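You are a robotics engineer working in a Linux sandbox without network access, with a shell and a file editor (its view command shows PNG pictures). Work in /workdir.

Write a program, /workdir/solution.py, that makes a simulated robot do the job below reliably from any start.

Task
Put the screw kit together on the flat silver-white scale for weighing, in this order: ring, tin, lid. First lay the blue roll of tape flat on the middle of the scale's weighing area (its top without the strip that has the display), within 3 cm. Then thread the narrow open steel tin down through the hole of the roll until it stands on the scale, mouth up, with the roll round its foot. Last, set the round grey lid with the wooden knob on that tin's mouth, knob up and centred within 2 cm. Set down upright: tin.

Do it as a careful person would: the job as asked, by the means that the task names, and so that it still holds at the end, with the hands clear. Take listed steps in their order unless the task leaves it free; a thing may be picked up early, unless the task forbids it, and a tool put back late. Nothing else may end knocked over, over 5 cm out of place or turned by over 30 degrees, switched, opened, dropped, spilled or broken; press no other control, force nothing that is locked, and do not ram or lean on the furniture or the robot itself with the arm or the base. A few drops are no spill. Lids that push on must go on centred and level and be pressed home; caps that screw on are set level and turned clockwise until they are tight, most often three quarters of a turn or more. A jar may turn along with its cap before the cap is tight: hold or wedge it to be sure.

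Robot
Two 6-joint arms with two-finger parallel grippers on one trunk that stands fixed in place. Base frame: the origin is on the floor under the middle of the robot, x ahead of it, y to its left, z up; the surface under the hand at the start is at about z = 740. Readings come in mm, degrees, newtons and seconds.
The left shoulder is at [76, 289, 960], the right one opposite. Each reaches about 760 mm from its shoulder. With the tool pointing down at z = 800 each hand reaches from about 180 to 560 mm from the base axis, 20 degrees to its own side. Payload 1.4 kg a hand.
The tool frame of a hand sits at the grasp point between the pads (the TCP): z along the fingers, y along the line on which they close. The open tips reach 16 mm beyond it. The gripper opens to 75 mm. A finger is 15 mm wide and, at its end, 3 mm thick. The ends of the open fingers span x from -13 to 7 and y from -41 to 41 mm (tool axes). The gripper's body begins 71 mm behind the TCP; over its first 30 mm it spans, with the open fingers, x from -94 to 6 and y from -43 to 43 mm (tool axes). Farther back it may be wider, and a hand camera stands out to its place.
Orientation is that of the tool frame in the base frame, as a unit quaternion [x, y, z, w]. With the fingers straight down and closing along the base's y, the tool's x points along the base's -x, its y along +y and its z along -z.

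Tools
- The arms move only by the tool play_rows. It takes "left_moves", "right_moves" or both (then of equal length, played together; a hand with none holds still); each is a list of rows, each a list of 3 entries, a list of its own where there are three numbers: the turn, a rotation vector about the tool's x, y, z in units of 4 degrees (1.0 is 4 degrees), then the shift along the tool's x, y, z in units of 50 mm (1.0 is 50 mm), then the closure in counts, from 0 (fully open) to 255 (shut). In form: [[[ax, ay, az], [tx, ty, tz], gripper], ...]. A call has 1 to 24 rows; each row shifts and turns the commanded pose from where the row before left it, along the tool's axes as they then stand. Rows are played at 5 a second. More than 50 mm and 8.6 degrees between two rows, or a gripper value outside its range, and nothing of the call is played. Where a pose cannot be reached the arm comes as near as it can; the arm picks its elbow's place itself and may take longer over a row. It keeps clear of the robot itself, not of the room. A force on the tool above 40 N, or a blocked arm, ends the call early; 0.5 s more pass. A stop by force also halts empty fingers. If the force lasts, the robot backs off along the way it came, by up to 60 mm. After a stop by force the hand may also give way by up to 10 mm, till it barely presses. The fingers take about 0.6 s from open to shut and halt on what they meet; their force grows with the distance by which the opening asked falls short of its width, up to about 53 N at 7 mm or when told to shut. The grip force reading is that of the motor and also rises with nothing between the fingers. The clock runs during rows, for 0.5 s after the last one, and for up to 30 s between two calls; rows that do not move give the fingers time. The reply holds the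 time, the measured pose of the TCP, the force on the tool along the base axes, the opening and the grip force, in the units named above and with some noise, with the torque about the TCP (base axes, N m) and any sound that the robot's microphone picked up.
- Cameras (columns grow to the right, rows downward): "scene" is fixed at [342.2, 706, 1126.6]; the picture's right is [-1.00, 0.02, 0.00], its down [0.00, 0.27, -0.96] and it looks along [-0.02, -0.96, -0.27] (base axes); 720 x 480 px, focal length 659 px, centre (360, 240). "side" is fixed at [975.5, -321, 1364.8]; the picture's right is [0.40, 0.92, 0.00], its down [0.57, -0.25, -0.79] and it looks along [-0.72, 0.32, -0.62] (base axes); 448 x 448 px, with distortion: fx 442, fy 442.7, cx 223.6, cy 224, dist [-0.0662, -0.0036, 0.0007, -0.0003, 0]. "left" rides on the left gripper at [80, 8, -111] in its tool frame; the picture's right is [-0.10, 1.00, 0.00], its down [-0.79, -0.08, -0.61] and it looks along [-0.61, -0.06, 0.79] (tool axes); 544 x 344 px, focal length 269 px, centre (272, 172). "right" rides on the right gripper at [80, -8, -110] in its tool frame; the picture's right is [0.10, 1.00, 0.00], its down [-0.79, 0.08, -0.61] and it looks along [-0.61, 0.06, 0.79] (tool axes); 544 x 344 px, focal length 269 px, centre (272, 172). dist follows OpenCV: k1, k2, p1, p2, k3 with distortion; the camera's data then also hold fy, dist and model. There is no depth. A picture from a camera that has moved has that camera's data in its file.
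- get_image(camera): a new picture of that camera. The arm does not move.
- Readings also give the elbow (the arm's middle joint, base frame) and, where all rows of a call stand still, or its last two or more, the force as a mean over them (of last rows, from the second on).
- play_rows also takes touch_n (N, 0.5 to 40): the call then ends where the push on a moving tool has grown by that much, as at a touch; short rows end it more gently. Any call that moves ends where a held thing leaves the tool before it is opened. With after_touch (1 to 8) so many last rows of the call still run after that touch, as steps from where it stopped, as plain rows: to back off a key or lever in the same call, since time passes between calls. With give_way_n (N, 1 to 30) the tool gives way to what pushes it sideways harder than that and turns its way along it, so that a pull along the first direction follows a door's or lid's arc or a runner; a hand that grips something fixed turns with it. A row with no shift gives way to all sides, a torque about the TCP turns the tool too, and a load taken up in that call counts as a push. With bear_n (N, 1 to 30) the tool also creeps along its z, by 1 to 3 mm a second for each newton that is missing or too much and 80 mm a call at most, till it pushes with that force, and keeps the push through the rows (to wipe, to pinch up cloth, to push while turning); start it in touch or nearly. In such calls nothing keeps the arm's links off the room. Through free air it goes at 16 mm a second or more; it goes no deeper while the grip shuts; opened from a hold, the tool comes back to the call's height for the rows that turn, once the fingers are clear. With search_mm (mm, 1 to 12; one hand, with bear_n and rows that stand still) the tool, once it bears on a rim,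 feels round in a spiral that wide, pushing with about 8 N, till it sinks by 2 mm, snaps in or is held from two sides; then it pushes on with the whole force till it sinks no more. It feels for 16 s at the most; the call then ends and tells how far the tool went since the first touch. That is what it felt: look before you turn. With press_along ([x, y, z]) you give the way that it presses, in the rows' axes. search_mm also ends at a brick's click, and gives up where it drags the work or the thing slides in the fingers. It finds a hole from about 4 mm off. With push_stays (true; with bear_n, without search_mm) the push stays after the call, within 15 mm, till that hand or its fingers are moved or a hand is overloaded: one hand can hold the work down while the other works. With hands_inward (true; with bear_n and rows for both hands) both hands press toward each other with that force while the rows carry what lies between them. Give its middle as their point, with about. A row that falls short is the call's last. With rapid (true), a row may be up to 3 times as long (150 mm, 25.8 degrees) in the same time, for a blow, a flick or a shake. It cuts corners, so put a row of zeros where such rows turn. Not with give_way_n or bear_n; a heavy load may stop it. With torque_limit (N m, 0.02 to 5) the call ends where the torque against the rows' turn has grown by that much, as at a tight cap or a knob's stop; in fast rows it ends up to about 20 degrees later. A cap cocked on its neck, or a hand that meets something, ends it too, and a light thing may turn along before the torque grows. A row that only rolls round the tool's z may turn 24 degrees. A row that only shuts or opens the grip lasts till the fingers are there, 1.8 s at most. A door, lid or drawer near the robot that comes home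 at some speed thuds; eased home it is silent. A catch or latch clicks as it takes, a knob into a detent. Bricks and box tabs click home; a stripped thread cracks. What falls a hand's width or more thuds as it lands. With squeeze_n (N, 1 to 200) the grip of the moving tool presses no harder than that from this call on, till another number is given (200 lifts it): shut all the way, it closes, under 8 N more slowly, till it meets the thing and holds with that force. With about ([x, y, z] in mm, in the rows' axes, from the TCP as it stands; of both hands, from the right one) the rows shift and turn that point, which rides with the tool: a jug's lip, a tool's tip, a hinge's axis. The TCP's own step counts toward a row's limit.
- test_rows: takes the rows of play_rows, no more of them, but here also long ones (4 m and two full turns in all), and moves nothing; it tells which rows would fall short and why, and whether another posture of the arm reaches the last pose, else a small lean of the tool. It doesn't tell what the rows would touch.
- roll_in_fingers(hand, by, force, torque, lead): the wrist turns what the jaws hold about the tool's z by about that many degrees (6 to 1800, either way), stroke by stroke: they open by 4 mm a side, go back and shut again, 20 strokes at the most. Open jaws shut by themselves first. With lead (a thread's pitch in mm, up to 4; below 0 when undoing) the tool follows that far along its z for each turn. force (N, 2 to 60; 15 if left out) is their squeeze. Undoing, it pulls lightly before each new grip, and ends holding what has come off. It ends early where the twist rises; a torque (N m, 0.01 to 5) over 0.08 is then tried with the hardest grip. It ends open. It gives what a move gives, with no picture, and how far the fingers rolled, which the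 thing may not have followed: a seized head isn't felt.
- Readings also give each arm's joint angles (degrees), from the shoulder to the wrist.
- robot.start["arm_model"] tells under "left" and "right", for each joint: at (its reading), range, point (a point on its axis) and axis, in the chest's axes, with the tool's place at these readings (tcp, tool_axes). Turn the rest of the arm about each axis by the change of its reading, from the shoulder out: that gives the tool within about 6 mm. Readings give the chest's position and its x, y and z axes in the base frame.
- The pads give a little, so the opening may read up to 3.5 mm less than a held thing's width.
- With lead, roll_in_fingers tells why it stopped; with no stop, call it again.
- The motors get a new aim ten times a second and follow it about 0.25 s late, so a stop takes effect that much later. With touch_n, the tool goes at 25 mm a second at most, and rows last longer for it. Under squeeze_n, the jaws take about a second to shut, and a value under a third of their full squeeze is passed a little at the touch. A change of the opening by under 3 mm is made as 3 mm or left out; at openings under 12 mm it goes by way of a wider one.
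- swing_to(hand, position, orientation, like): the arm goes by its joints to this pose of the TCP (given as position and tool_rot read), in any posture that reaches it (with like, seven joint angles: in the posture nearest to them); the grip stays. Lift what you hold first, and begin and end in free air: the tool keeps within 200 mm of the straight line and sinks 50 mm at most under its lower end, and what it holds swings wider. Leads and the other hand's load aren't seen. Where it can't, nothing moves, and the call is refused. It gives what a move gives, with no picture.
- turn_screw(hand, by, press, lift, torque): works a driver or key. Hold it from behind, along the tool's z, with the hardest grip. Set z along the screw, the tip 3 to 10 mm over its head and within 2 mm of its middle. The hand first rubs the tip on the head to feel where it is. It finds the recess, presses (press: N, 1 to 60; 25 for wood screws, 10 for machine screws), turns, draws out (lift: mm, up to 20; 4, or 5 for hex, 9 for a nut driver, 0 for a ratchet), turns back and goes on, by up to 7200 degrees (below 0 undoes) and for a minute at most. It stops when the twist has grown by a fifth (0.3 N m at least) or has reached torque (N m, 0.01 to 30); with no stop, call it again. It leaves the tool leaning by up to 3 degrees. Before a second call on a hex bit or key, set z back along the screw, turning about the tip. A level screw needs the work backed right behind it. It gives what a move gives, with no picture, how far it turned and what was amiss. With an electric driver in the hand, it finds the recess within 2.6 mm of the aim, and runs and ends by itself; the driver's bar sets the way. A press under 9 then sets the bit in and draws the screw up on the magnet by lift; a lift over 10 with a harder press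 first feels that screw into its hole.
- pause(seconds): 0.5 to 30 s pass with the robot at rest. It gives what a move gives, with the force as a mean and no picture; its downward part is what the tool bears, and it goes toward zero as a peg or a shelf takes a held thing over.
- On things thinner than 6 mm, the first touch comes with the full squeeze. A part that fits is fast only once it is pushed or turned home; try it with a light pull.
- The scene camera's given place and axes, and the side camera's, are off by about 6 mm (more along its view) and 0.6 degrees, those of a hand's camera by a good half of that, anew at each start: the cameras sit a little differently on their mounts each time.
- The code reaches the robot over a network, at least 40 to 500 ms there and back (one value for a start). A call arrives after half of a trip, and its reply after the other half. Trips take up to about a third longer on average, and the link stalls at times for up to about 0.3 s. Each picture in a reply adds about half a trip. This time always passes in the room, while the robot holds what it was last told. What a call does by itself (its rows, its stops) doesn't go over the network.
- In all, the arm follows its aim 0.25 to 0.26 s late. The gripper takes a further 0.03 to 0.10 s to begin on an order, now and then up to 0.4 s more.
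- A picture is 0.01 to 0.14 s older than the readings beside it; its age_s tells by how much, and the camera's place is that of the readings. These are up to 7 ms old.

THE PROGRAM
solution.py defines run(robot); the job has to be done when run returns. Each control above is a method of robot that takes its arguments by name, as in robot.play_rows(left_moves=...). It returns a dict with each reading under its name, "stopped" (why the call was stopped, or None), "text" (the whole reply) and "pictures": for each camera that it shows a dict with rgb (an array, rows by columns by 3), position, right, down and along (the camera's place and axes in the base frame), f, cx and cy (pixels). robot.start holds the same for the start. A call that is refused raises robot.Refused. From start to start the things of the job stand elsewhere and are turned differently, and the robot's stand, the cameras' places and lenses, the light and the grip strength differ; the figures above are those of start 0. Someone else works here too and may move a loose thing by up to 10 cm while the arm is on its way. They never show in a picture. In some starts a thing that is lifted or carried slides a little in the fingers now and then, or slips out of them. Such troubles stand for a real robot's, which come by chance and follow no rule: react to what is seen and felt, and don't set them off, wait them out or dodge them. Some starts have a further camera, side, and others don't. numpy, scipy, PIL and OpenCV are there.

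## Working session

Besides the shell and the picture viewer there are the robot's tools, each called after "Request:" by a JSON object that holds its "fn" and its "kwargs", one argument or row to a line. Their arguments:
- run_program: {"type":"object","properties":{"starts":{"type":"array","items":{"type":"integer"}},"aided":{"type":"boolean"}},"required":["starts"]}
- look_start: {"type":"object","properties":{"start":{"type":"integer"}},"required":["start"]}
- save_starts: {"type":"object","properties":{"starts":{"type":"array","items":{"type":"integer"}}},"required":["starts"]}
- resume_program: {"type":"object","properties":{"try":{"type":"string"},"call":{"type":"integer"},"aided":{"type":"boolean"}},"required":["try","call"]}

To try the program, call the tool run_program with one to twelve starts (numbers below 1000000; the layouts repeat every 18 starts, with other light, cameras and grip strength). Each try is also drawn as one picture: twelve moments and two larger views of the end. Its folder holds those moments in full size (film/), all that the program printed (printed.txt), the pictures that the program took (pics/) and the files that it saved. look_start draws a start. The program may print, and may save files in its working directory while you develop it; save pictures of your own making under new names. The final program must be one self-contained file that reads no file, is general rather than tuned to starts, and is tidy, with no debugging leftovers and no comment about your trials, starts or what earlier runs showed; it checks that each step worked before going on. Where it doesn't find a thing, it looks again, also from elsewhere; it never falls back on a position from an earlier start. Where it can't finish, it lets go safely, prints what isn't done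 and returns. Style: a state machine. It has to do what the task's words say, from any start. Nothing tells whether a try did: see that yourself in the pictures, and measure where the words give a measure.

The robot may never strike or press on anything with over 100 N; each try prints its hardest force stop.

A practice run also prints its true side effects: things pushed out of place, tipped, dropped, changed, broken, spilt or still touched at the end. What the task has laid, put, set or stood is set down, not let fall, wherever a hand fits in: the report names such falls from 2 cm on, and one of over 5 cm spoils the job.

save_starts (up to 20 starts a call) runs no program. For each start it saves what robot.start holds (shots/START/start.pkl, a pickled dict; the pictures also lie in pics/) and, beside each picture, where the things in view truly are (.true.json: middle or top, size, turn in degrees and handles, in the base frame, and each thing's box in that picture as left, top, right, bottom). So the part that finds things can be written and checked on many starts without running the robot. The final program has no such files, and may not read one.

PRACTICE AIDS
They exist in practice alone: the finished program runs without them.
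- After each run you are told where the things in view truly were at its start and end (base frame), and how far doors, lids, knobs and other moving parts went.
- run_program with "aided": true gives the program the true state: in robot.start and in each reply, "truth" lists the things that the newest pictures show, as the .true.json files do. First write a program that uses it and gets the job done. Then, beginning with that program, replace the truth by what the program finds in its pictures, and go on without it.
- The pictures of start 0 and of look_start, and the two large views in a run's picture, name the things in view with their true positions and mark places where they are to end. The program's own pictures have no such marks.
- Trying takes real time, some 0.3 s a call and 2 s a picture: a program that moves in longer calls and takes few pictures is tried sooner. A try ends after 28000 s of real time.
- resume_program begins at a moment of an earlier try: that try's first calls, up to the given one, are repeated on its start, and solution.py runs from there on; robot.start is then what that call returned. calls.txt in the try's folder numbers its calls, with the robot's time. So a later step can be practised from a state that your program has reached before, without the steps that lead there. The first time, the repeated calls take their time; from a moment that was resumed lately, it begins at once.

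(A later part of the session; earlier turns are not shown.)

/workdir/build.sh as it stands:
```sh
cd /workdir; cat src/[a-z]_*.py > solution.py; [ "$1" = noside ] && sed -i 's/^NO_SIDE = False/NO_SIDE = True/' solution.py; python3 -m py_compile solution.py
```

```bash
cd /workdir && cat src/c_vision.py src/d_search.py
```

```text
# ---------------------------------------------------------------- pictures and fitting

def picture_pose(picture):
    axes = np.array([picture["right"], picture["down"], picture["along"]], float).T
    return Pose(picture["position"], Rotation.from_matrix(axes).as_matrix())


class View:
    """One picture with its lens, the estimate of its camera and the parts that the robot covers."""

    def __init__(self, name, picture, camera):
        self.name, self.camera = name, camera
        rgb = np.asarray(picture["rgb"], np.float32)[:, :, :3]
        self.rgb = cv2.GaussianBlur(rgb, (0, 0), 0.7)
        self.focal = np.array([picture["f"], picture.get("fy", picture["f"])], float)
        self.centre = np.array([picture["cx"], picture["cy"]], float) - 0.5
        self.dist = np.array(picture.get("dist", np.zeros(5)), float)
        self.robot_depth = np.full(rgb.shape[:2], 1e6, np.float32)

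    def pixels(self, local):
        """Pixels of points in the camera's frame; far outside the picture if they are behind it."""
        xy = np.clip(local[..., :2] / np.maximum(local[..., 2:], 1.0), -2, 2)
        xy = np.where(local[..., 2:] > 1.0, xy, 2.0)
        if self.dist.any():
            k1, k2, p1, p2, k3 = self.dist
            x, y = xy[..., 0], xy[..., 1]
            r2 = x * x + y * y
            s = np.minimum(r2, 1.2)
            gain = 1 + s * (k1 + s * (k2 + s * k3))
            xy = np.stack([x * gain + 2 * p1 * x * y + p2 * (r2 + 2 * x * x),
                           y * gain + p1 * (r2 + 2 * y * y) + 2 * p2 * x * y], -1)
        return xy * self.focal + self.centre

    def project(self, points):
        return self.pixels(self.camera.pose.into(points))

    def cover(self, local, margin):
        """Notes that the robot fills the hull of these points, given in the camera's frame."""
        local = local[local[:, 2] > 15]
        if len(local) >= 3:
            depth = float(local[:, 2].mean())
            hull = cv2.convexHull(np.round(self.pixels(local)).astype(np.int32))
            mask = cv2.fillConvexPoly(np.zeros(self.robot_depth.shape, np.uint8), hull, 1)
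            cv2.polylines(mask, [hull], True, 1, int(3 + 2 * margin * self.focal[0] / depth))
            self.robot_depth[(mask > 0) & (self.robot_depth > depth)] = depth

    def shows(self, pixels, depth, margin=3):
        height, width = self.robot_depth.shape
        u, v = np.round(pixels[..., 0]).astype(int), np.round(pixels[..., 1]).astype(int)
        inside = (u >= margin) & (v >= margin) & (u < width - margin) & (v < height - margin)
        return inside & (self.robot_depth[np.clip(v, 0, height - 1), np.clip(u, 0, width - 1)] > depth + 20)

    def colours(self, pixels):
        pixels = pixels.astype(np.float32)
        return cv2.remap(self.rgb, pixels[..., 0], pixels[..., 1], cv2.INTER_LINEAR,
                         borderMode=cv2.BORDER_REPLICATE)

    def with_camera(self, camera):
        other = View.__new__(View)
        other.__dict__.update(self.__dict__, camera=camera)
        return other


def ramp(value, low, high):
    return np.clip((value - low) / (high - low), 0, 1)


def likeness(kind, rgb):
    """How much a colour is of this kind, from 0 to 1."""
    r, g, b = rgb[..., 0], rgb[..., 1], rgb[..., 2]
    if kind == "blue":
        return ramp((b - 0.5 * (r + g)) / (b + 25), 0.14, 0.28)
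    if kind == "wood":
        return ramp((r - b) / (r + 25), 0.10, 0.22)
    if kind == "dark":
        return 1 - ramp(rgb.mean(-1), 65, 115)
    return np.ones_like(r)


def edge_strength(kind, step):
    """How strongly a change of colour, taken outward, looks like an edge of this kind."""
    if kind in ("any", "mark"):
        return np.linalg.norm(step, axis=-1) / np.sqrt(3)
    weights = {"blue": (0.75, 0.15, -0.6), "wood": (-0.8, 0.0, 0.8), "dark": (0.33, 0.33, 0.33)}
    return step @ np.array(weights[kind], np.float32)


class Match:
    """The edges found in a view within reach (pixels) of where a thing's outline is expected."""

    def __init__(self, view, thing, reach, others=()):
        self.view, self.thing = view, thing
        eye = view.camera.pose.p
        parts = [part for part in thing.shape.outline(thing.pose.into(eye)) if len(part[1])]
        kinds = np.concatenate([[part[0]] * len(part[1]) for part in parts])
        points, tangents, outward = (np.vstack([part[i] for part in parts]) for i in (1, 2, 3))
        self.total = len(points)
        world = thing.pose.out(points)
        at = view.project(world)
        along = view.project(thing.pose.out(points + 0.2 * tangents)) - at
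        normals = unit(along)[:, ::-1] * [1, -1]
        normals *= np.sign(((view.project(thing.pose.out(points + 0.2 * outward)) - at) * normals).sum(1))[:, None]
        depth = view.camera.pose.into(world)[:, 2]
        keep = view.shows(at, depth)
        for other in (thing, *others):
            keep &= ~hidden_by(other, eye, world)
        self.kinds, self.points, self.normals, at = kinds[keep], points[keep], normals[keep], at[keep]
        self.share = np.minimum(1.0, np.linalg.norm(along[keep], axis=1) / 0.2 * 4.5 / 3.0)
        self.found, self.weight = at, np.zeros(len(at))
        if len(at):
            self.search(at, depth[keep], reach)

    def search(self, at, depth, reach):
        offsets = np.arange(-reach - 3.0, reach + 3.01, 0.5)
        line = at[:, None] + offsets[:, None] * self.normals[:, None]
        side = self.normals[:, None, ::-1] * [1, -1]
        profile = sum(self.view.colours(line + k * side) for k in (-1, 0, 1)) / 3
        step, inner, offsets = profile[:, 7:-3] - profile[:, 3:-7], profile[:, :-10], offsets[5:-5]
        strength = np.zeros(step.shape[:2])
        for kind in set(self.kinds):
            rows = self.kinds == kind
            strength[rows] = np.maximum(edge_strength(kind, step[rows]), 0) * likeness(kind, inner[rows])
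        strength *= self.view.shows(line[:, 5:-5], depth[:, None], 1)
        before, here, after = strength[:, :-2], strength[:, 1:-1], strength[:, 2:]
        merit = (here >= before) * (here > after) * np.sqrt(here) * np.exp(-0.7 * (offsets[1:-1] / reach) ** 2)
        rows, best = np.arange(len(at)), merit.argmax(1)
        before, here, after = before[rows, best], here[rows, best], after[rows, best]
        fine = 0.25 * np.clip((before - after) / np.minimum(before - 2 * here + after, -1e-6), -2, 2)
        self.found = at + (offsets[1:-1][best] + fine)[:, None] * self.normals
        self.weight = ramp(here, 3, 14) * (merit[rows, best] > 0)

    def errors(self):
        return ((self.view.project(self.thing.pose.out(self.points)) - self.found) * self.normals).sum(1)

    def gradients(self):
        """How the errors change with the pose of the thing and with that of the camera."""
        camera, world = self.view.camera.pose, self.thing.pose.out(self.points)
        local = camera.into(world)
        depth = np.maximum(local[:, 2:], 1.0)
        n = self.normals * self.view.focal
        g = np.c_[n / depth, -(n * local[:, :2]).sum(1, keepdims=True) / depth ** 2] @ camera.R.T
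        return np.c_[g, np.cross(world - self.thing.pose.p, g)], -np.c_[g, np.cross(world - camera.p, g)]

    def seen(self):
        """The part of the outline that nothing is known to hide."""
        return len(self.points) / self.total

    def quality(self):
        """The part of the unhidden outline that lies on edges, for the worse of all kinds and the telling ones."""
        good = self.weight * np.exp(-0.5 * (self.errors() / 1.0) ** 2)
        key = np.isin(self.kinds, self.thing.shape.key_kinds)
        if len(good) < 12:
            return 0.0
        return float(min(good.mean(), good[key].mean() if key.sum() >= 6 else 1.0))


def solve(matches, tolerance, rounds=3):
    """Moves things and cameras so that the matched edges and the priors agree."""
    unknown = list({id(e): e for m in matches for e in (m.thing, m.view.camera)}.values())
    place = {id(e): np.arange(6 * i, 6 * i + 6) for i, e in enumerate(unknown)}
    for _ in range(rounds):
        H, g = np.zeros((6 * len(unknown),) * 2), np.zeros(6 * len(unknown))
        for e in unknown:
            i, info = place[id(e)], np.linalg.inv(e.prior_cov)
            H[np.ix_(i, i)] += info
            g[i] += info @ e.pose.minus(e.prior)
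        for m in matches:
            if len(m.points):
                errors, J = m.errors(), np.hstack(m.gradients())
                w = m.weight * m.share / (1 + (errors / tolerance) ** 2) ** 2 / max(tolerance, 1.2) ** 2
                i = np.r_[place[id(m.thing)], place[id(m.view.camera)]]
                H[np.ix_(i, i)] += (J.T * w) @ J
                g[i] += J.T @ (w * errors)
        cov = np.linalg.inv(H)
        step = -cov @ g
        for e in unknown:
            i = place[id(e)]
            e.pose, e.cov = e.pose.moved(step[i[:3]], step[i[3:]]), cov[np.ix_(i, i)]


def fit(pairs, reaches, others=()):
    """Fits (view, thing) pairs together, with ever shorter reach."""
    matches = []
    for reach in reaches:
        matches = [Match(view, thing, reach, [o for o in others if o.shape is not thing.shape])
                   for view, thing in pairs]
        solve(matches, 0.6 + 0.3 * reach)
    return matches


# ---------------------------------------------------------------- finding things

CELL = 2.5
GRID_X, GRID_Y = np.meshgrid(np.arange(170, 920, CELL), np.arange(-560, 620, CELL), indexing="ij")
ANYWHERE = spread([60, 60, 0.3], [0.1, 0.1, 0.1])
ANY_WAY_ROUND = spread([60, 60, 0.3], [0.1, 0.1, 10])


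def from_above(view, z):
    """The picture laid onto a level plane, the pixels it comes from and where it can be trusted."""
    local = view.camera.pose.into(np.dstack([GRID_X, GRID_Y, np.full_like(GRID_X, z)]))
    pixels = view.pixels(local)
    return view.colours(pixels), pixels, view.shows(pixels, local[..., 2]).astype(np.float32)


def ring_mean(values, valid, inner, outer):
    n = int(outer / CELL) + 1
    r = np.hypot(*np.mgrid[-n:n + 1, -n:n + 1]) * CELL
    kernel = ((r >= inner) & (r <= outer)).astype(np.float32)
    kernel /= kernel.sum()
    known = cv2.filter2D(valid, -1, kernel)
    return cv2.filter2D((values * valid).astype(np.float32), -1, kernel) / np.maximum(known, 0.55)


def peaks(score, count, least):
    score, found = score.copy(), []
    while len(found) < count and score.max() > least:
        i = np.unravel_index(score.argmax(), score.shape)
        found.append(i)
        score[np.hypot(GRID_X - GRID_X[i], GRID_Y - GRID_Y[i]) < 30] = 0
    return found


def round_candidates(view, shape, foot_z):
    """Places where the colours at the thing's top look like it."""
    rgb, _, valid = from_above(view, foot_z + (LID.knob_z if shape is LID else shape.height))
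    if shape is ROLL:
        blue = likeness("blue", rgb)
        score = (ring_mean(blue, valid, 44, 53) - 1.5 * ring_mean(blue, valid, 0, 34)
                 + 0.3 * ring_mean(likeness("wood", rgb), valid, 25, 40))
    elif shape is TIN:
        dark = likeness("dark", rgb) * (1 - likeness("blue", rgb))
        score = ring_mean(dark, valid, 0, 29) - ring_mean(dark, valid, 36, 46)
    else:
        wood = likeness("wood", rgb)
        score = ring_mean(wood, valid, 0, 9) - 2 * ring_mean(wood, valid, 16, 34)
    return [Pose([GRID_X[i], GRID_Y[i], foot_z]) for i in peaks(score, 3, 0.25)]


def scale_candidates(view):
    """Places and turns at which edges form the scale's rectangle; each both ways round."""
    rgb, pixels, valid = from_above(view, TABLE_Z + SCALE.height)
    sharp = np.hypot(cv2.Sobel(view.rgb, -1, 1, 0), cv2.Sobel(view.rgb, -1, 0, 1)).mean(2) / 8
    pixels = pixels.astype(np.float32)
    edge = ramp(cv2.remap(sharp, pixels[..., 0], pixels[..., 1], cv2.INTER_LINEAR), 1.5, 5) * valid
    edge *= 1 - cv2.dilate(np.maximum(likeness("wood", rgb), likeness("blue", rgb)), np.ones((3, 3))) * 0.7
    gx, gy = cv2.Sobel(rgb, -1, 0, 1), cv2.Sobel(rgb, -1, 1, 0)
    direction = 0.5 * np.arctan2(2 * (gx * gy).sum(2), (gx * gx - gy * gy).sum(2))
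    best, best_angle = np.zeros_like(edge), np.zeros_like(edge)
    for angle in range(0, 180, 4):
        score = 0
        for out, half, reach in ((angle, *SCALE.half), (angle + 90, *SCALE.half[::-1])):
            facing = cv2.dilate((edge * (np.abs(np.cos(direction - np.radians(out))) > 0.96)).astype(np.float32),
                                np.ones((2, 2)))
            steps = np.outer(np.arange(20 - reach, reach - 20, 2.0), heading(out + 90)[:2])
            n = int(np.linalg.norm(SCALE.half) / CELL) + 1
            for sign in (-1, 1):
                cells = np.round((steps + sign * half * heading(out)[:2]) / CELL).astype(int) + n
                kernel = np.zeros((2 * n + 1, 2 * n + 1), np.float32)
                np.add.at(kernel, tuple(cells.T), 1 / len(cells))
                score = score + np.sqrt(np.maximum(cv2.filter2D(facing, -1, kernel), 0)) / 4
        best_angle[score > best] = angle
        best = np.maximum(best, score)
    return [Pose([GRID_X[i], GRID_Y[i], TABLE_Z], yaw(best_angle[i] + flip))
            for i in peaks(best, 3, 0.5) for flip in (0, 180)]


def trial(view, thing, reaches, others):
    """Fits a copy of the thing in this view alone, and leaves the view's camera as it is."""
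    camera = Estimate(view.camera.pose, view.camera.cov)
    return fit([(view.with_camera(camera), thing.copy())], reaches, others)[0]


def merit(match):
    """How far a match speaks for the thing being there; 0 if it does not."""
    if match.seen() < 0.22:
        return 0.0
    return max(0.0, match.quality() - 0.5) * min(1.0, match.seen() / 0.6)


def search(view, shape, foot_z, others):
    """All good matches of a shape that stands upright at this height, anywhere in the view."""
    if shape is SCALE:
        guesses = [Estimate(pose, ANY_WAY_ROUND, shape) for pose in scale_candidates(view)]
    else:
        guesses = [Estimate(pose, ANYWHERE, shape) for pose in round_candidates(view, shape, foot_z)]
    matches = [trial(view, guess, (8, 5, 3, 2), others) for guess in guesses]
    return [m for m in matches if merit(m) > 0]


def agree(a, b):
    """Whether two estimates can be of one and the same pose."""
    gap = a.pose.minus(b.pose)
    cov = a.cov[:3, :3] + b.cov[:3, :3] + np.eye(3) * 9
    turned = a.shape is SCALE and abs(gap[5]) > np.radians(15)
    return gap[:3] @ np.linalg.solve(cov, gap[:3]) < 16 and not turned


def best_agreeing(found):
    """Of lists of matches, one list per view, the set that agrees and has the most merit."""
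    sets = []
    for seed in (m for matches in found for m in matches):
        near = ([m for m in matches if agree(m.thing, seed.thing)] for matches in found)
        sets.append([max(matches, key=merit) for matches in near if matches])
    return max(sets, key=lambda matches: sum(map(merit, matches)), default=[])


def adopt(matches, views, thing):
    """Ties matches that were fitted singly to the shared estimates, without their outliers."""
    for m in matches:
        m.weight = m.weight * (np.abs(m.errors()) < 1.5)
        if thing.shape is not SCALE:
            change = thing.pose.R.T @ m.thing.pose.R
            m.points = m.points @ yaw(azimuth(change[:, 0])).T
        m.view, m.thing = next(v for v in views if v.name == m.view.name), thing
    return matches
```

```bash
cd /workdir && cat src/e_arm.py src/f_world.py
```

```text
# ---------------------------------------------------------------- arms

JOINTS = [0, 1, 3, 4, 5, 6]
DEAD_BAND = np.radians([0.18, 0.62, 0.58, 0.45, 0.2, 0.3])
OPEN = 75.0


def tool_turn(direction, pitch):
    """Fingers that close level and lean by pitch from straight down toward a direction (degrees)."""
    return yaw(direction) @ turn([0, np.radians(180 - pitch), 0])


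class Halted(Exception):
    """A move was stopped or refused."""


class Arm:
    """One arm: its kinematics, its moves, and how far its hand truly lies from where it is read."""

    def __init__(self, robot, side):
        self.robot, self.side = robot, side
        self.sign = 1 if side == "left" else -1
        model = robot.start["arm_model"][side]
        chest = Pose(robot.start["chest position"], np.array(robot.start["chest axes"]).T)
        self.home = np.radians(model["at"])[JOINTS]
        self.limits = np.radians(model["range"])[JOINTS]
        self.points = chest.out(np.array(model["point"])[JOINTS])
        self.axes = unit(np.array(model["axis"])[JOINTS] @ chest.R.T)
        self.tool = chest * Pose(model["tcp"], Rotation.from_matrix(np.array(model["tool_axes"]).T).as_matrix())
        self.span = np.linalg.norm(np.diff(self.points[1:4], axis=0), axis=1).sum()
        self.note(robot.start)
        self.command = self.reading
        self.in_step = True
        self.opening = self.width
        self.mount = self.reading.inverse() * picture_pose(robot.start["pictures"][side])
        self.error, self.error_cov, self.error_q = np.zeros(6), spread(5, 2.5), self.q

    def note(self, reply):
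        self.reading = Pose(reply[self.side + "_position"],
                            Rotation.from_quat(reply[self.side + "_tool_rot"]).as_matrix())
        self.q = np.radians(reply[self.side + "_joint angles"])[JOINTS]
        self.width = reply[self.side + "_width"]

    @property
    def pose(self):
        return self.reading.moved(self.error[:3], self.error[3:])

    def as_read(self, pose):
        return pose.moved(-self.error[:3], -self.error[3:])

    def pose_cov(self):
        moved = np.degrees(np.abs(self.q - self.error_q)).max()
        return self.error_cov + spread(min(0.7 + 0.12 * moved, 6), min(0.2 + 0.04 * moved, 2))

    def seen_at(self, pose, cov):
        self.error, self.error_cov, self.error_q = pose.minus(self.reading), cov, self.q

    def forward(self, q):
        """The tool's pose, and a point and the axis of each joint."""
        frame, points, axes = Pose(), [], []
        for point, axis, angle in zip(self.points, self.axes, q - self.home):
            points.append(frame.out(point))
            axes.append(frame.R @ axis)
            R = turn(axis * angle)
            frame = frame * Pose(point - R @ point, R)
        return frame * self.tool, np.array(points), np.array(axes)

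    def inverse(self, pose, q):
        """The joint angles that come nearest to a pose, and by how many mm they miss it."""
        for _ in range(40):
            tool, points, axes = self.forward(q)
            miss = pose.minus(tool) * [1, 1, 1, 200, 200, 200]
            if np.linalg.norm(miss) < 0.02:
                break
            J = np.hstack([np.cross(axes, tool.p - points), 200 * axes])
            step = np.linalg.solve(J @ J.T + (4 + 5 * np.linalg.norm(miss)) * np.eye(6), J @ miss)
            q = np.clip(q + step * min(1, 0.4 / np.abs(step).max()), *self.limits.T)
        return q, float(np.linalg.norm(miss))

    def room(self, pose, q):
        """Joint angles for a true pose, the reach that is left (mm) and the least turn left in a joint (degrees)."""
        q, miss = self.inverse(self.as_read(pose), q)
        points = self.forward(q)[1]
        reach = self.span - np.linalg.norm(points[3] - points[1]) - miss
        return q, reach, np.degrees(min((q - self.limits[:, 0]).min(), (self.limits[:, 1] - q).min())) - miss

    def row(self, start, end):
        closure = 255 * (1 - self.opening / OPEN)
        return [(np.degrees(turn_of(start.R.T @ end.R)) / 4).tolist(), (start.into(end.p) / 50).tolist(),
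                float(np.clip(closure, 0, 255))]

    def play(self, commands, **options):
        """Commands these poses, one a row."""
        poses = [self.command]
        for pose in commands:
            step, last = pose.minus(poses[-1]), poses[-1]
            count = int(max(np.linalg.norm(step[:3]) / 48, np.degrees(np.linalg.norm(step[3:])) / 8)) + 1
            poses += [last.toward(pose, (i + 1) / count) for i in range(count)]
        for first in range(0, len(poses) - 1, 24):
            part = poses[first:first + 25]
            rows = [self.row(a, b) for a, b in zip(part, part[1:])]
            try:
                reply = self.robot.play_rows(**{self.side + "_moves": rows}, **options)
            except self.robot.Refused as refusal:
                raise Halted(f"the {self.side} arm was refused a move: {refusal}") from refusal
            self.note(reply)
            self.command = part[-1]
            if reply["stopped"]:
                line = [a.toward(b, t) for a, b in zip(part, part[1:]) for t in np.linspace(0, 1, 20)]
                self.command = min(line, key=lambda pose: np.linalg.norm(pose.p - self.reading.p))
                self.in_step = False
                raise Halted(f"the {self.side} arm {reply['stopped']}")

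    def follow(self, waypoints, speed):
        """Goes through true poses at up to this speed (mm/s); each joint is led by its dead band."""
        poses = [self.reading] + [self.as_read(pose) for pose in waypoints]
        steps = np.array([b.minus(a) for a, b in zip(poses, poses[1:])])
        lengths = np.maximum(np.linalg.norm(steps[:, :3], axis=1), 240 * np.linalg.norm(steps[:, 3:], axis=1))
        ends = np.cumsum(lengths + 1e-6)
        count = int(ends[-1] / (0.2 * speed) * 1.3) + 1
        ease = np.minimum(1, np.minimum(np.arange(count) + 1, np.arange(count, 0, -1)) / (0.25 * count + 1))
        q = self.inverse(self.reading, self.q)[0]
        lead, run, commands = self.inverse(self.command, q)[0] - q, np.zeros(6), []
        for at in np.cumsum(ease) / ease.sum() * ends[-1]:
            i = min(np.searchsorted(ends, at), len(ends) - 1)
            before, q = q, self.inverse(poses[i].toward(poses[i + 1], 1 - (ends[i] - at) / (lengths[i] + 1e-6)), q)[0]
            way = np.sign(q - before)
            run = np.where(way == np.sign(run), run, 0) + q - before
            led = way * np.clip(way * lead, DEAD_BAND, 2.2 * DEAD_BAND)
            lead = np.where(np.abs(run) > np.radians(0.04), led, np.clip(lead, -DEAD_BAND, DEAD_BAND))
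            commands.append(self.forward(q + lead)[0])
        self.play(commands)

    def settle(self, pose, within, speed=40, tries=3):
        """Goes to a true pose and corrects until the readings are within so many mm of it."""
        for _ in range(tries):
            if np.linalg.norm(pose.minus(self.pose) * [1, 1, 1, 60, 60, 60]) < within:
                return
            self.follow([pose], speed)

    def grip(self, opening, **options):
        self.opening = opening
        self.play([self.command] * 2, **options)

    def get_in_step(self):
        """After a stop the commanded pose is only roughly known; in free air this sets it anew."""
        if not self.in_step:
            angles = np.insert(np.degrees(self.q), 2, 0.0).tolist()
            target = self.reading
            try:
                self.note(self.robot.swing_to(hand=self.side, position=target.p.tolist(), like=angles,
                                              orientation=Rotation.from_matrix(target.R).as_quat().tolist()))
            except self.robot.Refused:
                return
            self.command, self.in_step = target, True

    def hand_hulls(self):
        """Convex pieces of the hand with its wrist and camera, in the tool's frame."""
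        box = np.array([(x, y, z) for x in (-1, 1) for y in (-1, 1) for z in (-1, 1)], float)
        return [*Fingers(self.width).hulls(), box * [32, 32, 50] + [-43, 0, -150],
                box * [50, 5, 5] + [35, 8 * self.sign, -123], box * [16, 13, 16] + [89, 8 * self.sign, -123]]

    def link_balls(self, q):
        """Balls (centre, radius) that fill the upper arm, the forearm and the wrist."""
        points = self.forward(q)[1]
        wrist = points[5] - unit(points[5] - points[3]) * 30
        chain = [points[1], points[2], points[3], wrist, points[4]]
        return np.array([[*(a + (b - a) * t), 36] for a, b in zip(chain, chain[1:])
                         for t in np.linspace(0, 1, int(np.linalg.norm(b - a) / 40) + 2)])


# ---------------------------------------------------------------- what is where

STANDING = spread([4, 4, 0.3], [0.1, 0.1, 1.5])
IN_HAND = spread(5, [4, 4, 0.1])
PERCHED = spread(4, [3, 3, 0.1])


def reaches_for(view, thing):
    """Search distances (pixels) that begin wide enough for what is unknown of the camera and the thing."""
    lever = thing.pose.p - view.camera.pose.p
    doubt = np.sqrt(np.diag(carried_over(view.camera.cov, lever) + thing.cov)[:3].mean())
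    first = np.clip(1.5 * doubt * view.focal[0] / np.linalg.norm(lever), 5, 24)
    return [r for r in (24, 16, 11, 7, 5, 3, 2) if r <= first + 1]


class World:
    """Keeps the poses of the things, the fixed cameras and the hands up to date from pictures."""

    def __init__(self, robot, arms):
        self.robot, self.arms = robot, arms
        self.fixed = {name: Estimate(picture_pose(picture), spread(7, 0.7))
                      for name, picture in robot.start["pictures"].items() if name not in arms}
        self.things = {}
        self.seen = {}
        self.held = None

    def calibrate_mount(self, arm, picture):
        """Finds from the fingers in its picture where a hand's camera truly sits."""
        nominal = arm.reading.inverse() * picture_pose(picture)
        view = View(arm.side, picture, Estimate(nominal, spread(4, 0.4)))
        fingers = Estimate(Pose(), spread(0.01, 0.001), Fingers(arm.width))
        match = fit([(view, fingers)], (20, 14, 10, 6, 4, 3, 2))[0]
        trace("mount", arm.side, view.camera.pose.minus(nominal)[:3], round(match.quality(), 2))
        if match.quality() > 0.65:
            arm.mount = view.camera.pose
        return match.quality() > 0.65

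    def view(self, name, picture):
        own = self.arms.get(name)
        if own:
            pose = own.pose * own.mount
            camera = Estimate(pose, carried_over(own.pose_cov(), pose.p - own.pose.p))
        else:
            camera = Estimate(self.fixed[name].pose, self.fixed[name].cov + spread(0.1, 0.01))
        view = View(name, picture, camera)
        for arm in self.arms.values():
            if arm is own:
                for hull in Fingers(arm.width).hulls():
                    view.cover(arm.mount.into(hull), 0.7)
                continue
            for hull in arm.hand_hulls():
                view.cover(camera.pose.into(arm.pose.out(hull)), 3)
            for ball in arm.link_balls(arm.q):
                view.cover(camera.pose.into(ball[:3]) + circle("any", ball[3], 0, 10)[1], 3)
        return view

    def expected(self, shape):
        if self.held and self.held[1] is shape:
            arm, _, grip = self.held
            return Estimate(arm.pose * grip, IN_HAND, shape)
        if shape in self.things:
            return Estimate(self.things[shape].pose, self.things[shape].prior_cov, shape)
        return None

    def put(self, shape, pose, cov):
        self.things[shape] = Estimate(pose, cov, shape)

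    def sight(self, shape, views, things):
        """The matches of one thing in these views: near where it is expected, else anywhere."""
        guess = things.get(shape)
        others = [thing for other, thing in things.items() if other is not shape]
        found, in_view = [[] for _ in views], len(views)
        if guess:
            tried = [trial(view, guess, reaches_for(view, guess), others) for view in views]
            found = [[m] if merit(m) > 0 else [] for m in tried]
            in_view = sum(m.seen() > 0.5 for m in tried)
            trace("   ", shape.name, *(f"{m.view.name}:{m.quality():.2f}/{m.seen():.2f}" for m in tried))
        best = best_agreeing(found)
        if in_view and (sum(map(merit, best)) < 0.15 or 2 * len(best) < in_view):
            for foot_z in (TABLE_Z, TABLE_Z + SCALE.height)[:1 if shape is SCALE or SCALE not in things else 2]:
                for view, matches in zip(views, found):
                    matches += [m for m in search(view, shape, foot_z, others) if self.is_borne(m.thing, things)]
            best = best_agreeing(found)
            trace("    searched", shape.name, *(f"{m.view.name}:{merit(m):.2f}" for m in best))
        return best if sum(map(merit, best)) >= 0.1 else [], in_view

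    @staticmethod
    def is_borne(thing, things):
        if thing.shape is SCALE or SCALE not in things:
            return True
        inset = (SCALE.half - np.abs(things[SCALE].pose.into(thing.pose.p)[:2])).min()
        return inset > -10 if thing.pose.p[2] > TABLE_Z + SCALE.height / 2 else inset < 0

    def look(self, pictures=None):
        """Takes a picture with each camera and fits all things, cameras and hands to them together."""
        if pictures is None:
            pictures = {name: self.robot.get_image(camera=name)["pictures"][name]
                        for name in (*self.fixed, *self.arms)}
        views = [self.view(name, picture) for name, picture in pictures.items()]
        things = {shape: self.expected(shape) for shape in (ROLL, TIN, LID, SCALE) if self.expected(shape)}
        matches, self.seen = [], {}
        for shape in (ROLL, TIN, LID, SCALE):
            found, in_view = self.sight(shape, views, things)
            self.seen[shape] = [m.view.name for m in found]
            if not found:
                continue
            surest = min(found, key=lambda m: np.trace(m.thing.cov[:3, :3])).thing
            if shape not in things or surest.prior is not things[shape].prior:
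                things[shape] = Estimate(surest.prior, surest.prior_cov, shape)
                if self.held and self.held[1] is shape:
                    self.held = None
            things[shape].pose = surest.pose
            matches += adopt(found, views, things[shape])
            solve(matches, 30)
            solve(matches, 2)
        if matches:
            matches = fit([(m.view, m.thing) for m in matches], (3, 2), list(things.values()))
        for view in views:
            if not any(m.view is view for m in matches):
                continue
            if view.name in self.arms:
                arm = self.arms[view.name]
                pose = view.camera.pose * arm.mount.inverse()
                arm.seen_at(pose, carried_over(view.camera.cov, pose.p - view.camera.pose.p))
            else:
                self.fixed[view.name] = view.camera
        for shape, thing in things.items():
            if self.held and self.held[1] is shape:
                arm = self.held[0]
                if self.seen[shape]:
                    self.held = (arm, shape, arm.pose.inverse() * thing.pose)
                self.put(shape, arm.pose * self.held[2], IN_HAND)
            elif self.seen[shape]:
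                self.put(shape, thing.pose, PERCHED if thing.prior_cov is PERCHED else STANDING)
        trace_look(self, views, matches)

    def pose(self, shape):
        return self.things[shape].pose
```

```bash
cd /workdir && cat src/g_plan.py src/h_job.py src/z_dev.py
```

```text
# ---------------------------------------------------------------- planning

BEAM = (Pose([0, 0, 827]), np.array([172.0, 435.0, 32.0]))
TRAVEL_Z = 975.0


def box_gap(points, pose, half):
    d = np.abs(pose.into(points)) - half
    return np.linalg.norm(np.maximum(d, 0), axis=1) + np.minimum(d.max(1), 0)


def thing_gap(points, thing):
    if thing.shape is SCALE:
        return box_gap(points, thing.pose, np.r_[SCALE.half, SCALE.height + 2])
    local, gaps = thing.pose.into(points), []
    for _, outer, low, high in thing.shape.tubes:
        d = np.c_[np.hypot(local[:, 0], local[:, 1]) - outer, np.maximum(local[:, 2] - high, low - local[:, 2])]
        gaps.append(np.linalg.norm(np.maximum(d, 0), axis=1) + np.minimum(d.max(1), 0))
    return np.min(gaps, axis=0)


def finger_balls(opening):
    sections = [(12, -4, 3), (0, -14, 4), (-15, -24, 7), (-30, -36, 13), (-45, -48, 19), (-62, -70, 23)]
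    return np.array([(x, s * (opening + thick) / 2, z, max(3, thick / 2))
                     for z, back, thick in sections for x in (4, back) for s in (-1, 1)], float)


def body_balls(arm):
    body = [(x, y, -84, 16) for x in (-8, -45, -80) for y in (-45, -15, 15, 45)]
    stalk = [(x, 8 * arm.sign, -123, 6) for x in (15, 35, 55)]
    wrist = [(-43, 0, z, 34) for z in (-130, -165)]
    return np.array(body + stalk + wrist + [(89, 8 * arm.sign, -123, 14)], float)


def placed(pose, balls):
    return np.c_[pose.out(balls[:, :3]), balls[:, 3]]


def held_balls(shape, grip):
    points = np.vstack([circle("any", shape.radius, h, 16)[1] for h in (0, shape.tubes[0][3])] + [[[0, 0, 0]]])
    return np.c_[grip.out(points), np.zeros(len(points))]


def gap(balls, things, table=True):
    """The least distance from these balls to the things, the robot's beam and the table."""
    gaps = [thing_gap(balls[:, :3], thing) for thing in things] + [box_gap(balls[:, :3], *BEAM)]
    if table:
        gaps.append(balls[:, 2] - TABLE_Z)
    return float((np.min(gaps, axis=0) - balls[:, 3]).min())


def arm_balls(arm, pose, q):
    return np.vstack([placed(pose, np.vstack([finger_balls(OPEN), body_balls(arm)])), arm.link_balls(q)])


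def gap_between(a, b):
    return float((np.linalg.norm(a[:, None, :3] - b[None, :, :3], axis=2) - a[:, 3:] - b[:, 3]).min())


class Grasp:
    """How an arm takes an upright thing: leaning by pitch, from a direction, a roll at its left or right wall."""

    def __init__(self, arm, shape, pitch, wall=0, direction=0.0):
        self.arm, self.shape, self.pitch, self.wall, self.direction = arm, shape, pitch, wall, direction
        tip = 7 * np.sin(np.radians(pitch)) + 16 * np.cos(np.radians(pitch))
        self.offset, self.opening, self.back, self.above, self.width = {
            ROLL: ((0, wall * (ROLL.radius + ROLL.hole) / 2, 5 + tip), 52, 25, 45, (13, 28)),
            TIN: ((0, 0, 56), OPEN, 60, 15, (62, 72.5)),
            LID: ((-5, 0, 30 + tip), 52, 35, 25, (14, 24)),
        }[shape]

    def hand(self, foot, direction=None):
        direction = self.direction if direction is None else direction
        return Pose(foot + yaw(direction) @ self.offset, tool_turn(direction, self.pitch))

    def ready(self, foot, direction=None):
        """The pose before the last approach, from which the hand's camera sees the thing."""
        direction = self.direction if direction is None else direction
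        return self.hand(foot, direction).moved(UP * self.above - heading(direction) * self.back)


def shortfall(value, enough, least):
    """0 where a margin is ample, 1 at the least that will do, and steeply more below that."""
    return max(0.0, (enough - value) / (enough - least)) ** 2 + (10 if value < least else 0)


class Planner:
    def __init__(self, world):
        self.world = world

    def others(self, shape):
        return [thing for other, thing in self.world.things.items() if other is not shape]

    def idle_balls(self, arm):
        other = next(a for a in self.world.arms.values() if a is not arm)
        return arm_balls(other, other.pose, other.q)

    def pose_cost(self, grasp, poses, idle):
        arm, things, cost, q = grasp.arm, self.others(grasp.shape), 0.0, grasp.arm.home
        for pose in poses:
            q, reach, joints = arm.room(pose, q)
            cost = max(cost, shortfall(reach, 40, 3) + shortfall(joints, 20, 4)
                       + shortfall(gap(placed(pose, body_balls(arm)), things), 25, 6)
                       + shortfall(gap(placed(pose, finger_balls(grasp.opening)), things, False), 10, 2)
                       + shortfall(gap(arm.link_balls(q)[6:], things), 40, 10)
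                       + shortfall(gap_between(arm_balls(arm, pose, q), idle), 70, 25))
        return cost

    def best_direction(self, grasp, foot, poses_for, widest):
        """The cost and the direction of the best way to come at a place."""
        radial, idle = azimuth(foot - grasp.arm.points[0]), self.idle_balls(grasp.arm)
        best = (np.inf, radial)
        for aside in sorted(range(-widest, widest + 1, 10), key=abs):
            cost = 0.3 * (aside / 45) ** 2
            if cost < best[0]:
                best = min(best, (cost + self.pose_cost(grasp, poses_for(radial + aside), idle), radial + aside))
        return best

    def set_down_direction(self, grasp, goal, hover):
        return self.best_direction(grasp, goal, lambda d: [grasp.hand(goal, d), grasp.hand(goal + UP * hover, d)], 30)

    def choose(self, shape, goal, hover):
        """The grasp with which one arm best takes the thing and sets it down with its foot at the goal."""
        foot, best, best_cost = self.world.pose(shape).p, None, np.inf
        for arm in self.world.arms.values():
            for pitch in sorted(range(28, 65, 3), key=lambda p: abs(p - 43)):
                for wall in ((-1, 1) if shape is ROLL else (0,)):
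                    grasp = Grasp(arm, shape, pitch, wall)
                    cost = 0.1 * ((pitch - 43) / 15) ** 2
                    if cost < best_cost:
                        cost += self.set_down_direction(grasp, goal, hover)[0]
                    if cost < best_cost:
                        more, grasp.direction = self.best_direction(
                            grasp, foot, lambda d: [grasp.hand(foot, d), grasp.ready(foot, d)], 70)
                        if cost + more < best_cost:
                            best, best_cost = grasp, cost + more
        trace("plan", shape.name, best.arm.side, best.pitch, best.wall, round(best.direction), round(best_cost, 2))
        return best if best_cost < 10 else None

    def route(self, arm, goal, margin):
        """Waypoints to a pose: straight in plan, and lifted as far as it takes to clear what is on the way."""
        start, held = arm.pose, self.world.held
        balls, things = np.vstack([finger_balls(arm.opening), body_balls(arm)]), list(self.world.things.values())
        if held:
            balls, things = np.vstack([balls, held_balls(held[1], held[2])]), self.others(held[1])
        step = goal.minus(start)
        count = int(max(flat(step), 200 * np.linalg.norm(step[3:])) / 20) + 2
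        line = [start.toward(goal, t) for t in np.linspace(0, 1, count)]
        heights = np.array([pose.p[2] + next((lift for lift in range(0, 200, 4)
                                              if gap(placed(pose.moved(UP * lift), balls), things) >= margin), 0)
                            for pose in line])
        apart = np.abs(np.subtract.outer(np.arange(count), np.arange(count)))
        heights = (heights - 15 * np.maximum(apart - 1, 0)).max(1)
        return [Pose([*pose.p[:2], z], pose.R) for pose, z in zip(line, heights)] + [goal]


# ---------------------------------------------------------------- the job

LID_SEAT = 90.0
SQUEEZE = 35.0


class Job:
    """A state machine: each state is a method that returns the next one."""

    def __init__(self, robot):
        self.robot = robot
        self.arms = {side: Arm(robot, side) for side in ("left", "right")}
        self.world = World(robot, self.arms)
        self.planner = Planner(self.world)
        self.grasp = None
        self.tries = {ROLL: 0, TIN: 0, LID: 0}

    def run(self):
        state = self.survey
        while state:
            trace("==", state.__name__)
            state = state()

    # ------------------------------------------------------------ goals and checks

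    def goal(self, shape):
        """Where the middle of a thing's foot is to be set down."""
        if shape is ROLL:
            pan = self.world.pose(SCALE).out(SCALE.pan)
            way = min((arm.points[0] - pan for arm in self.arms.values()), key=flat) * [1, 1, 0]
            return pan + unit(way) * np.clip(flat(way) - 675, 0, 14)
        if shape is TIN:
            return np.r_[self.world.pose(ROLL).p[:2], TABLE_Z + SCALE.height]
        return self.world.pose(TIN).p + UP * LID_SEAT

    @staticmethod
    def hover(shape):
        return {ROLL: 15, TIN: ROLL.height + 10, LID: TIN.height - LID_SEAT + 12}[shape]

    def is_done(self, shape):
        pose = self.world.pose(shape)
        miss = pose.p - (self.world.pose(SCALE).out(SCALE.pan) if shape is ROLL else self.goal(shape))
        return flat(miss) < {ROLL: 25, TIN: 9, LID: 13}[shape] and abs(miss[2]) < 6 and pose.tilt() < 7

    def watch_pose(self, arm):
        pan = self.world.pose(SCALE).out(SCALE.pan) if SCALE in self.world.things else np.array([620.0, 0, 0])
        return Pose([np.clip(pan[0] - 210, 360, 470), np.clip(pan[1] + arm.sign * 330, -400, 400), TRAVEL_Z],
                    tool_turn(-arm.sign * 60, 35))

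    def park(self, arm):
        here, watch = arm.pose, self.watch_pose(arm)
        inward = unit((arm.points[0] - here.p) * [1, 1, 0]) * np.clip(flat(here.p - arm.points[0]) - 560, 0, 90)
        above = Pose(np.r_[(here.p + inward)[:2], max(here.p[2], TRAVEL_Z - 20)], here.R)
        arm.follow([above, watch], 200)
        arm.get_in_step()

    # ------------------------------------------------------------ states

    def survey(self):
        pictures = self.robot.start["pictures"]
        for side, arm in self.arms.items():
            self.world.calibrate_mount(arm, pictures[side])
        self.world.look(pictures)
        for arm in self.arms.values():
            self.park(arm)
        return self.decide

    def decide(self):
        self.world.look()
        shape = next((shape for shape in (ROLL, TIN, LID) if not self.is_done(shape)), None)
        if shape is None:
            print("Done: the roll, the tin and the lid are together on the scale.")
            return None
        self.tries[shape] += 1
        if self.tries[shape] > 2:
            return None
        self.grasp = self.planner.choose(shape, self.goal(shape), self.hover(shape))
        return self.approach

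    def approach(self):
        grasp, world = self.grasp, self.world
        arm, shape = grasp.arm, grasp.shape
        foot = world.pose(shape).p
        arm.opening = grasp.opening
        ready = grasp.ready(foot)
        arm.follow([Pose([*ready.p[:2], max(ready.p[2] + 60, 900)], ready.R), ready.moved(UP * 20)], 170)
        world.look()
        if flat(world.pose(shape).p - foot) > 12:
            self.park(arm)
            return self.decide
        arm.settle(grasp.ready(world.pose(shape).p), 2, 60)
        world.look()
        return self.reach

    def reach(self):
        grasp, world = self.grasp, self.world
        arm, shape = grasp.arm, grasp.shape
        forward = heading(grasp.direction)
        before = -forward * 27 if shape is TIN else UP * 22
        for _ in range(3):
            arm.settle(grasp.hand(world.pose(shape).p).moved(before), 1.0)
            world.look()
            miss = grasp.hand(world.pose(shape).p).moved(before).minus(arm.pose)
            trace("miss", yaw(-grasp.direction) @ miss[:3], np.degrees(yaw(-grasp.direction) @ miss[3:]))
            if abs(miss[:3] @ np.cross(UP, forward)) < 1.2 and np.linalg.norm(miss[:3]) < 4:
                break
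        arm.settle(grasp.hand(world.pose(shape).p), 1.5, 30, 2)
        world.look()
        miss = grasp.hand(world.pose(shape).p).minus(arm.pose)
        trace("miss", yaw(-grasp.direction) @ miss[:3], np.degrees(yaw(-grasp.direction) @ miss[3:]))
        return self.take

    def take(self):
        grasp, world = self.grasp, self.world
        arm, shape = grasp.arm, grasp.shape
        arm.grip(0.0, squeeze_n=SQUEEZE)
        arm.play([arm.command] * 2)
        trace("width", arm.width)
        foot = world.pose(shape).p
        side = arm.pose.R[:, 1] * [1, 1, 0]
        foot = foot + side * (side @ (arm.pose.p - grasp.hand(foot).p))
        world.held = (arm, shape, arm.pose.inverse() * Pose(foot))
        arm.follow([arm.pose.moved(UP * 15)], 40)
        world.look()
        return self.carry

    def hand_for(self, foot, direction=None):
        """The hand's pose that holds the thing upright with its foot there."""
        arm, _, grip = self.world.held
        hand, axis = arm.pose, (arm.pose * grip).R[:, 2]
        R = turn(unit(np.cross(axis, UP)) * np.arccos(np.clip(axis[2], -1, 1))) @ hand.R
        if direction is not None:
            R = yaw(direction + 90 - azimuth(R[:, 1])) @ R
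        return Pose(foot - R @ grip.p, R)

    def carry(self):
        arm, shape = self.grasp.arm, self.grasp.shape
        goal = self.goal(shape)
        self.direction = self.planner.set_down_direction(self.grasp, goal, self.hover(shape))[1]
        arm.follow(self.planner.route(arm, self.hand_for(goal + UP * (self.hover(shape) + 8), self.direction), 16), 120)
        return self.align

    def align(self):
        arm, shape, world = self.grasp.arm, self.grasp.shape, self.world
        for _ in range(6):
            world.look()
            target = self.goal(shape) + UP * self.hover(shape)
            miss, tilt = target - world.pose(shape).p, world.pose(shape).tilt()
            trace("miss", miss, round(tilt, 1))
            if flat(miss) < (1.2 if shape is TIN else 3) and abs(miss[2]) < 4 and tilt < 1.5:
                break
            arm.settle(self.hand_for(target, self.direction), 0.8)
        return self.lower

    def lower(self):
        arm, shape, world = self.grasp.arm, self.grasp.shape, self.world
        for height in {ROLL: (4, 0, -3, -3), TIN: (16, 4, 0, -3, -3), LID: (4, 0, -4, -8, -12, -16, -20)}[shape]:
            arm.follow([self.hand_for(self.goal(shape) + UP * height, self.direction)], 30)
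            world.look()
            trace("height", height, self.goal(shape) - world.pose(shape).p, round(world.pose(shape).tilt(), 1))
        return self.release

    def release(self):
        grasp, world = self.grasp, self.world
        arm, shape = grasp.arm, grasp.shape
        arm.grip(grasp.opening)
        arm.play([arm.command] * 2)
        foot = world.pose(shape).p
        world.held = None
        if shape is LID:
            world.put(shape, Pose(foot), PERCHED)
        else:
            world.put(shape, Pose([*foot[:2], self.goal(shape)[2]]), STANDING)
        back = heading(self.direction)
        away = {ROLL: UP * 50, TIN: UP * 25 - back * 65, LID: UP * 35 - back * 35}[shape]
        arm.follow([arm.pose.moved(away)], 50)
        self.park(arm)
        return self.decide


def run(robot):
    Job(robot).run()


# ---------------------------------------------------------------- development only
import pickle, time as _time
np.set_printoptions(precision=1, suppress=True, linewidth=220)
_LOG = []
_TRUTH = {}
_NAMES = {'masking tape': ROLL, 'screw tin': TIN, 'lid': LID, 'bench scale': SCALE}
NO_SIDE = False
_HOOK = []


def trace(*a):
    print(*a)


def trace_look(world, views, matches):
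    out = f"look#{len(_LOG)} t={_TRUTH.get('clock', 0)}"
    for sh, t in world.things.items():
        mid = t.pose.out([0, 0, sh.height / 2])
        out += f" | {sh.name[:4]}{'*' if world.held and world.held[1] is sh else ''} {mid} {t.pose.tilt():.1f} " + ''.join(n[0] if n != 'side' else 'd' for n in world.seen[sh])
        if sh in _TRUTH:
            out += f" d{mid - _TRUTH[sh]['centre']} T{_TRUTH[sh]['tilt']}"
    print(out)
    print("     hands", *(f"{s} {a.pose.p} e{a.error * [1, 1, 1, 57.3, 57.3, 57.3]} q{np.round(np.degrees(a.q)).astype(int)} w{a.width}" for s, a in world.arms.items()))
    for h in _HOOK:
        h(world, views, matches)


class _Recorder:
    def __init__(self, robot):
        self._robot, self.Refused = robot, robot.Refused
        self.start = dict(robot.start)
        self._note('start', {}, robot.start)
        if NO_SIDE:
            self.start['pictures'] = {k: v for k, v in self.start['pictures'].items() if k != 'side'}

    def _note(self, name, kw, r):
        _LOG.append((name, kw, r))
        if 'clock' in r:
            _TRUTH['clock'] = r['clock']
        if name in ('start', 'get_image'):
            for t in r.get('truth', []):
                if t['name'] in _NAMES:
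                    _TRUTH[_NAMES[t['name']]] = t
        if r.get('stopped'):
            print('STOPPED', r['stopped'])
        if name != 'start' and 'text' in r:
            extra = [l for l in r['text'].split('\n') if not l.startswith(('clock', 'left_', 'right_', 'chest', 'taken', 'left joints allow', 'right joints allow', 'truth'))]
            if extra:
                print('TEXT', extra)

    def __getattr__(self, name):
        def call(**kw):
            r = getattr(self._robot, name)(**kw)
            self._note(name, kw, r)
            return r
        return call


_run = run


def run(robot):
    try:
        _run(_Recorder(robot))
    finally:
        if not getattr(robot, 'replay', False):
            pickle.dump(_LOG, open('log.pkl', 'wb'))
```

```bash
cd /workdir && bash build.sh && cat dev.py | head -80 && grep -n '"name"' shots/0/*scene.true.json | head -20
```

```text
import glob,json,pickle,sys
for _f in sorted(glob.glob('/workdir/src/[a-z]_*.py')): exec(compile(open(_f).read(),_f,'exec'),globals())
np.set_printoptions(precision=1,suppress=True,linewidth=220)
def load(s): return pickle.load(open(f'/workdir/shots/{s}/start.pkl','rb'))
NAMES={'masking tape':ROLL,'screw tin':TIN,'lid':LID,'bench scale':SCALE}
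def truth_things(lst):
    out={}
    for t in lst:
        if t['name'] in NAMES:
            sh=NAMES[t['name']]
            out[sh]=Pose([*t['centre'][:2],t['foot_top_z'][0]],yaw(t['yaw']+90) if sh is SCALE else None)
    return out
def start_truth(s):
    l=[]
    for f in glob.glob(f'/workdir/shots/{s}/pics/*.true.json'): l+=json.load(open(f))['things']
    return truth_things(l)
def draw(view,matches,k=2,flip=False):
    im=cv2.resize(view.rgb[:,:,::-1].astype(np.uint8),None,fx=k,fy=k,interpolation=cv2.INTER_CUBIC)
    cov=cv2.resize((view.robot_depth<1e5).astype(np.uint8),None,fx=k,fy=k,interpolation=cv2.INTER_NEAREST)
    cs,_=cv2.findContours((cov>0).astype(np.uint8),cv2.RETR_LIST,cv2.CHAIN_APPROX_NONE);cv2.drawContours(im,cs,-1,(255,0,255),1)
    for m in matches:
        if m.view.name!=view.name or not len(m.points):continue
        u=m.view.project(m.thing.pose.out(m.points));g=m.weight*np.exp(-.5*m.errors()**2)
        for p,gg in zip(u,g):
            cv2.circle(im,tuple(np.round(((p+.5)*k-.5)*8).astype(int)),8,(0,255,0) if gg>.5 else (0,0,255),-1,cv2.LINE_AA,3)
    return im[::-1,::-1].copy() if flip else im
def grid(ims,n):
    h=max(i.shape[0] for i in ims);w=max(i.shape[1] for i in ims)
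    ims=[cv2.copyMakeBorder(i,0,h-i.shape[0],0,w-i.shape[1],0) for i in ims]
    while len(ims)%n: ims.append(np.zeros_like(ims[0]))
    return np.vstack([np.hstack(ims[i:i+n]) for i in range(0,len(ims),n)])

def read_pose(d,h): return Pose(d[h+'_position'],Rotation.from_quat(d[h+'_tool_rot']).as_matrix())
def getp(spec):
    o,a,i=spec;v=np.array(getattr(o,a),float);return v[i] if i is not None else float(v)
def setp(spec,x):
    o,a,i=spec
    if i is None:setattr(o,a,x)
    else: v=np.array(getattr(o,a),float);v[i]=x;setattr(o,a,v)
def allpts(m):
    parts=[p for p in m.thing.shape.outline(m.thing.pose.into(m.view.camera.pose.p)) if len(p[1])]
    return np.vstack([p[1] for p in parts])
def shape_step(groups,specs,damp=.3):
    n=len(specs);HS=np.eye(n)*damp;gS=np.zeros(n)
    for matches in groups:
        unknown=list({id(e):e for m in matches for e in (m.thing,m.view.camera)}.values());N=6*len(unknown)
        place={id(e):np.arange(6*i,6*i+6) for i,e in enumerate(unknown)}
        H=np.zeros((N+n,N+n));g=np.zeros(N+n)
        for e in unknown:
            i=place[id(e)];info=np.linalg.inv(e.prior_cov);H[np.ix_(i,i)]+=info;g[i]+=info@e.pose.minus(e.prior)
        for m in matches:
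            if not len(m.points):continue
            P=allpts(m);idx=np.linalg.norm(m.points[:,None]-P[None],axis=2).argmin(1)
            err=m.errors();Jt,Jc=m.gradients();JS=np.zeros((len(err),n))
            for k,sp in enumerate(specs):
                if not isinstance(m.thing.shape,sp[0]):continue
                x=getp(sp);setp(sp,x+1e-4);P2=allpts(m);setp(sp,x)
                if len(P2)==len(P): JS[:,k]=(((P2-P)[idx]/1e-4@m.thing.pose.R.T)*Jt[:,:3]).sum(1)
            J=np.c_[Jt,Jc,JS];w=m.weight*m.share/(1+(err/1.2)**2)**2/1.44
            i=np.r_[place[id(m.thing)],place[id(m.view.camera)],N+np.arange(n)]
            H[np.ix_(i,i)]+=(J.T*w)@J;g[i]+=J.T@(w*err)
        K=H[N:,:N]@np.linalg.inv(H[:N,:N]);HS+=H[N:,N:]-K@H[:N,N:];gS+=g[N:]-K@g[:N]
    st=np.clip(-np.linalg.solve(HS,gS),-1.5,1.5)
    for sp,x in zip(specs,st):setp(sp,getp(sp)+x)grep: shots/0/*scene.true.json: No such file or directory
```

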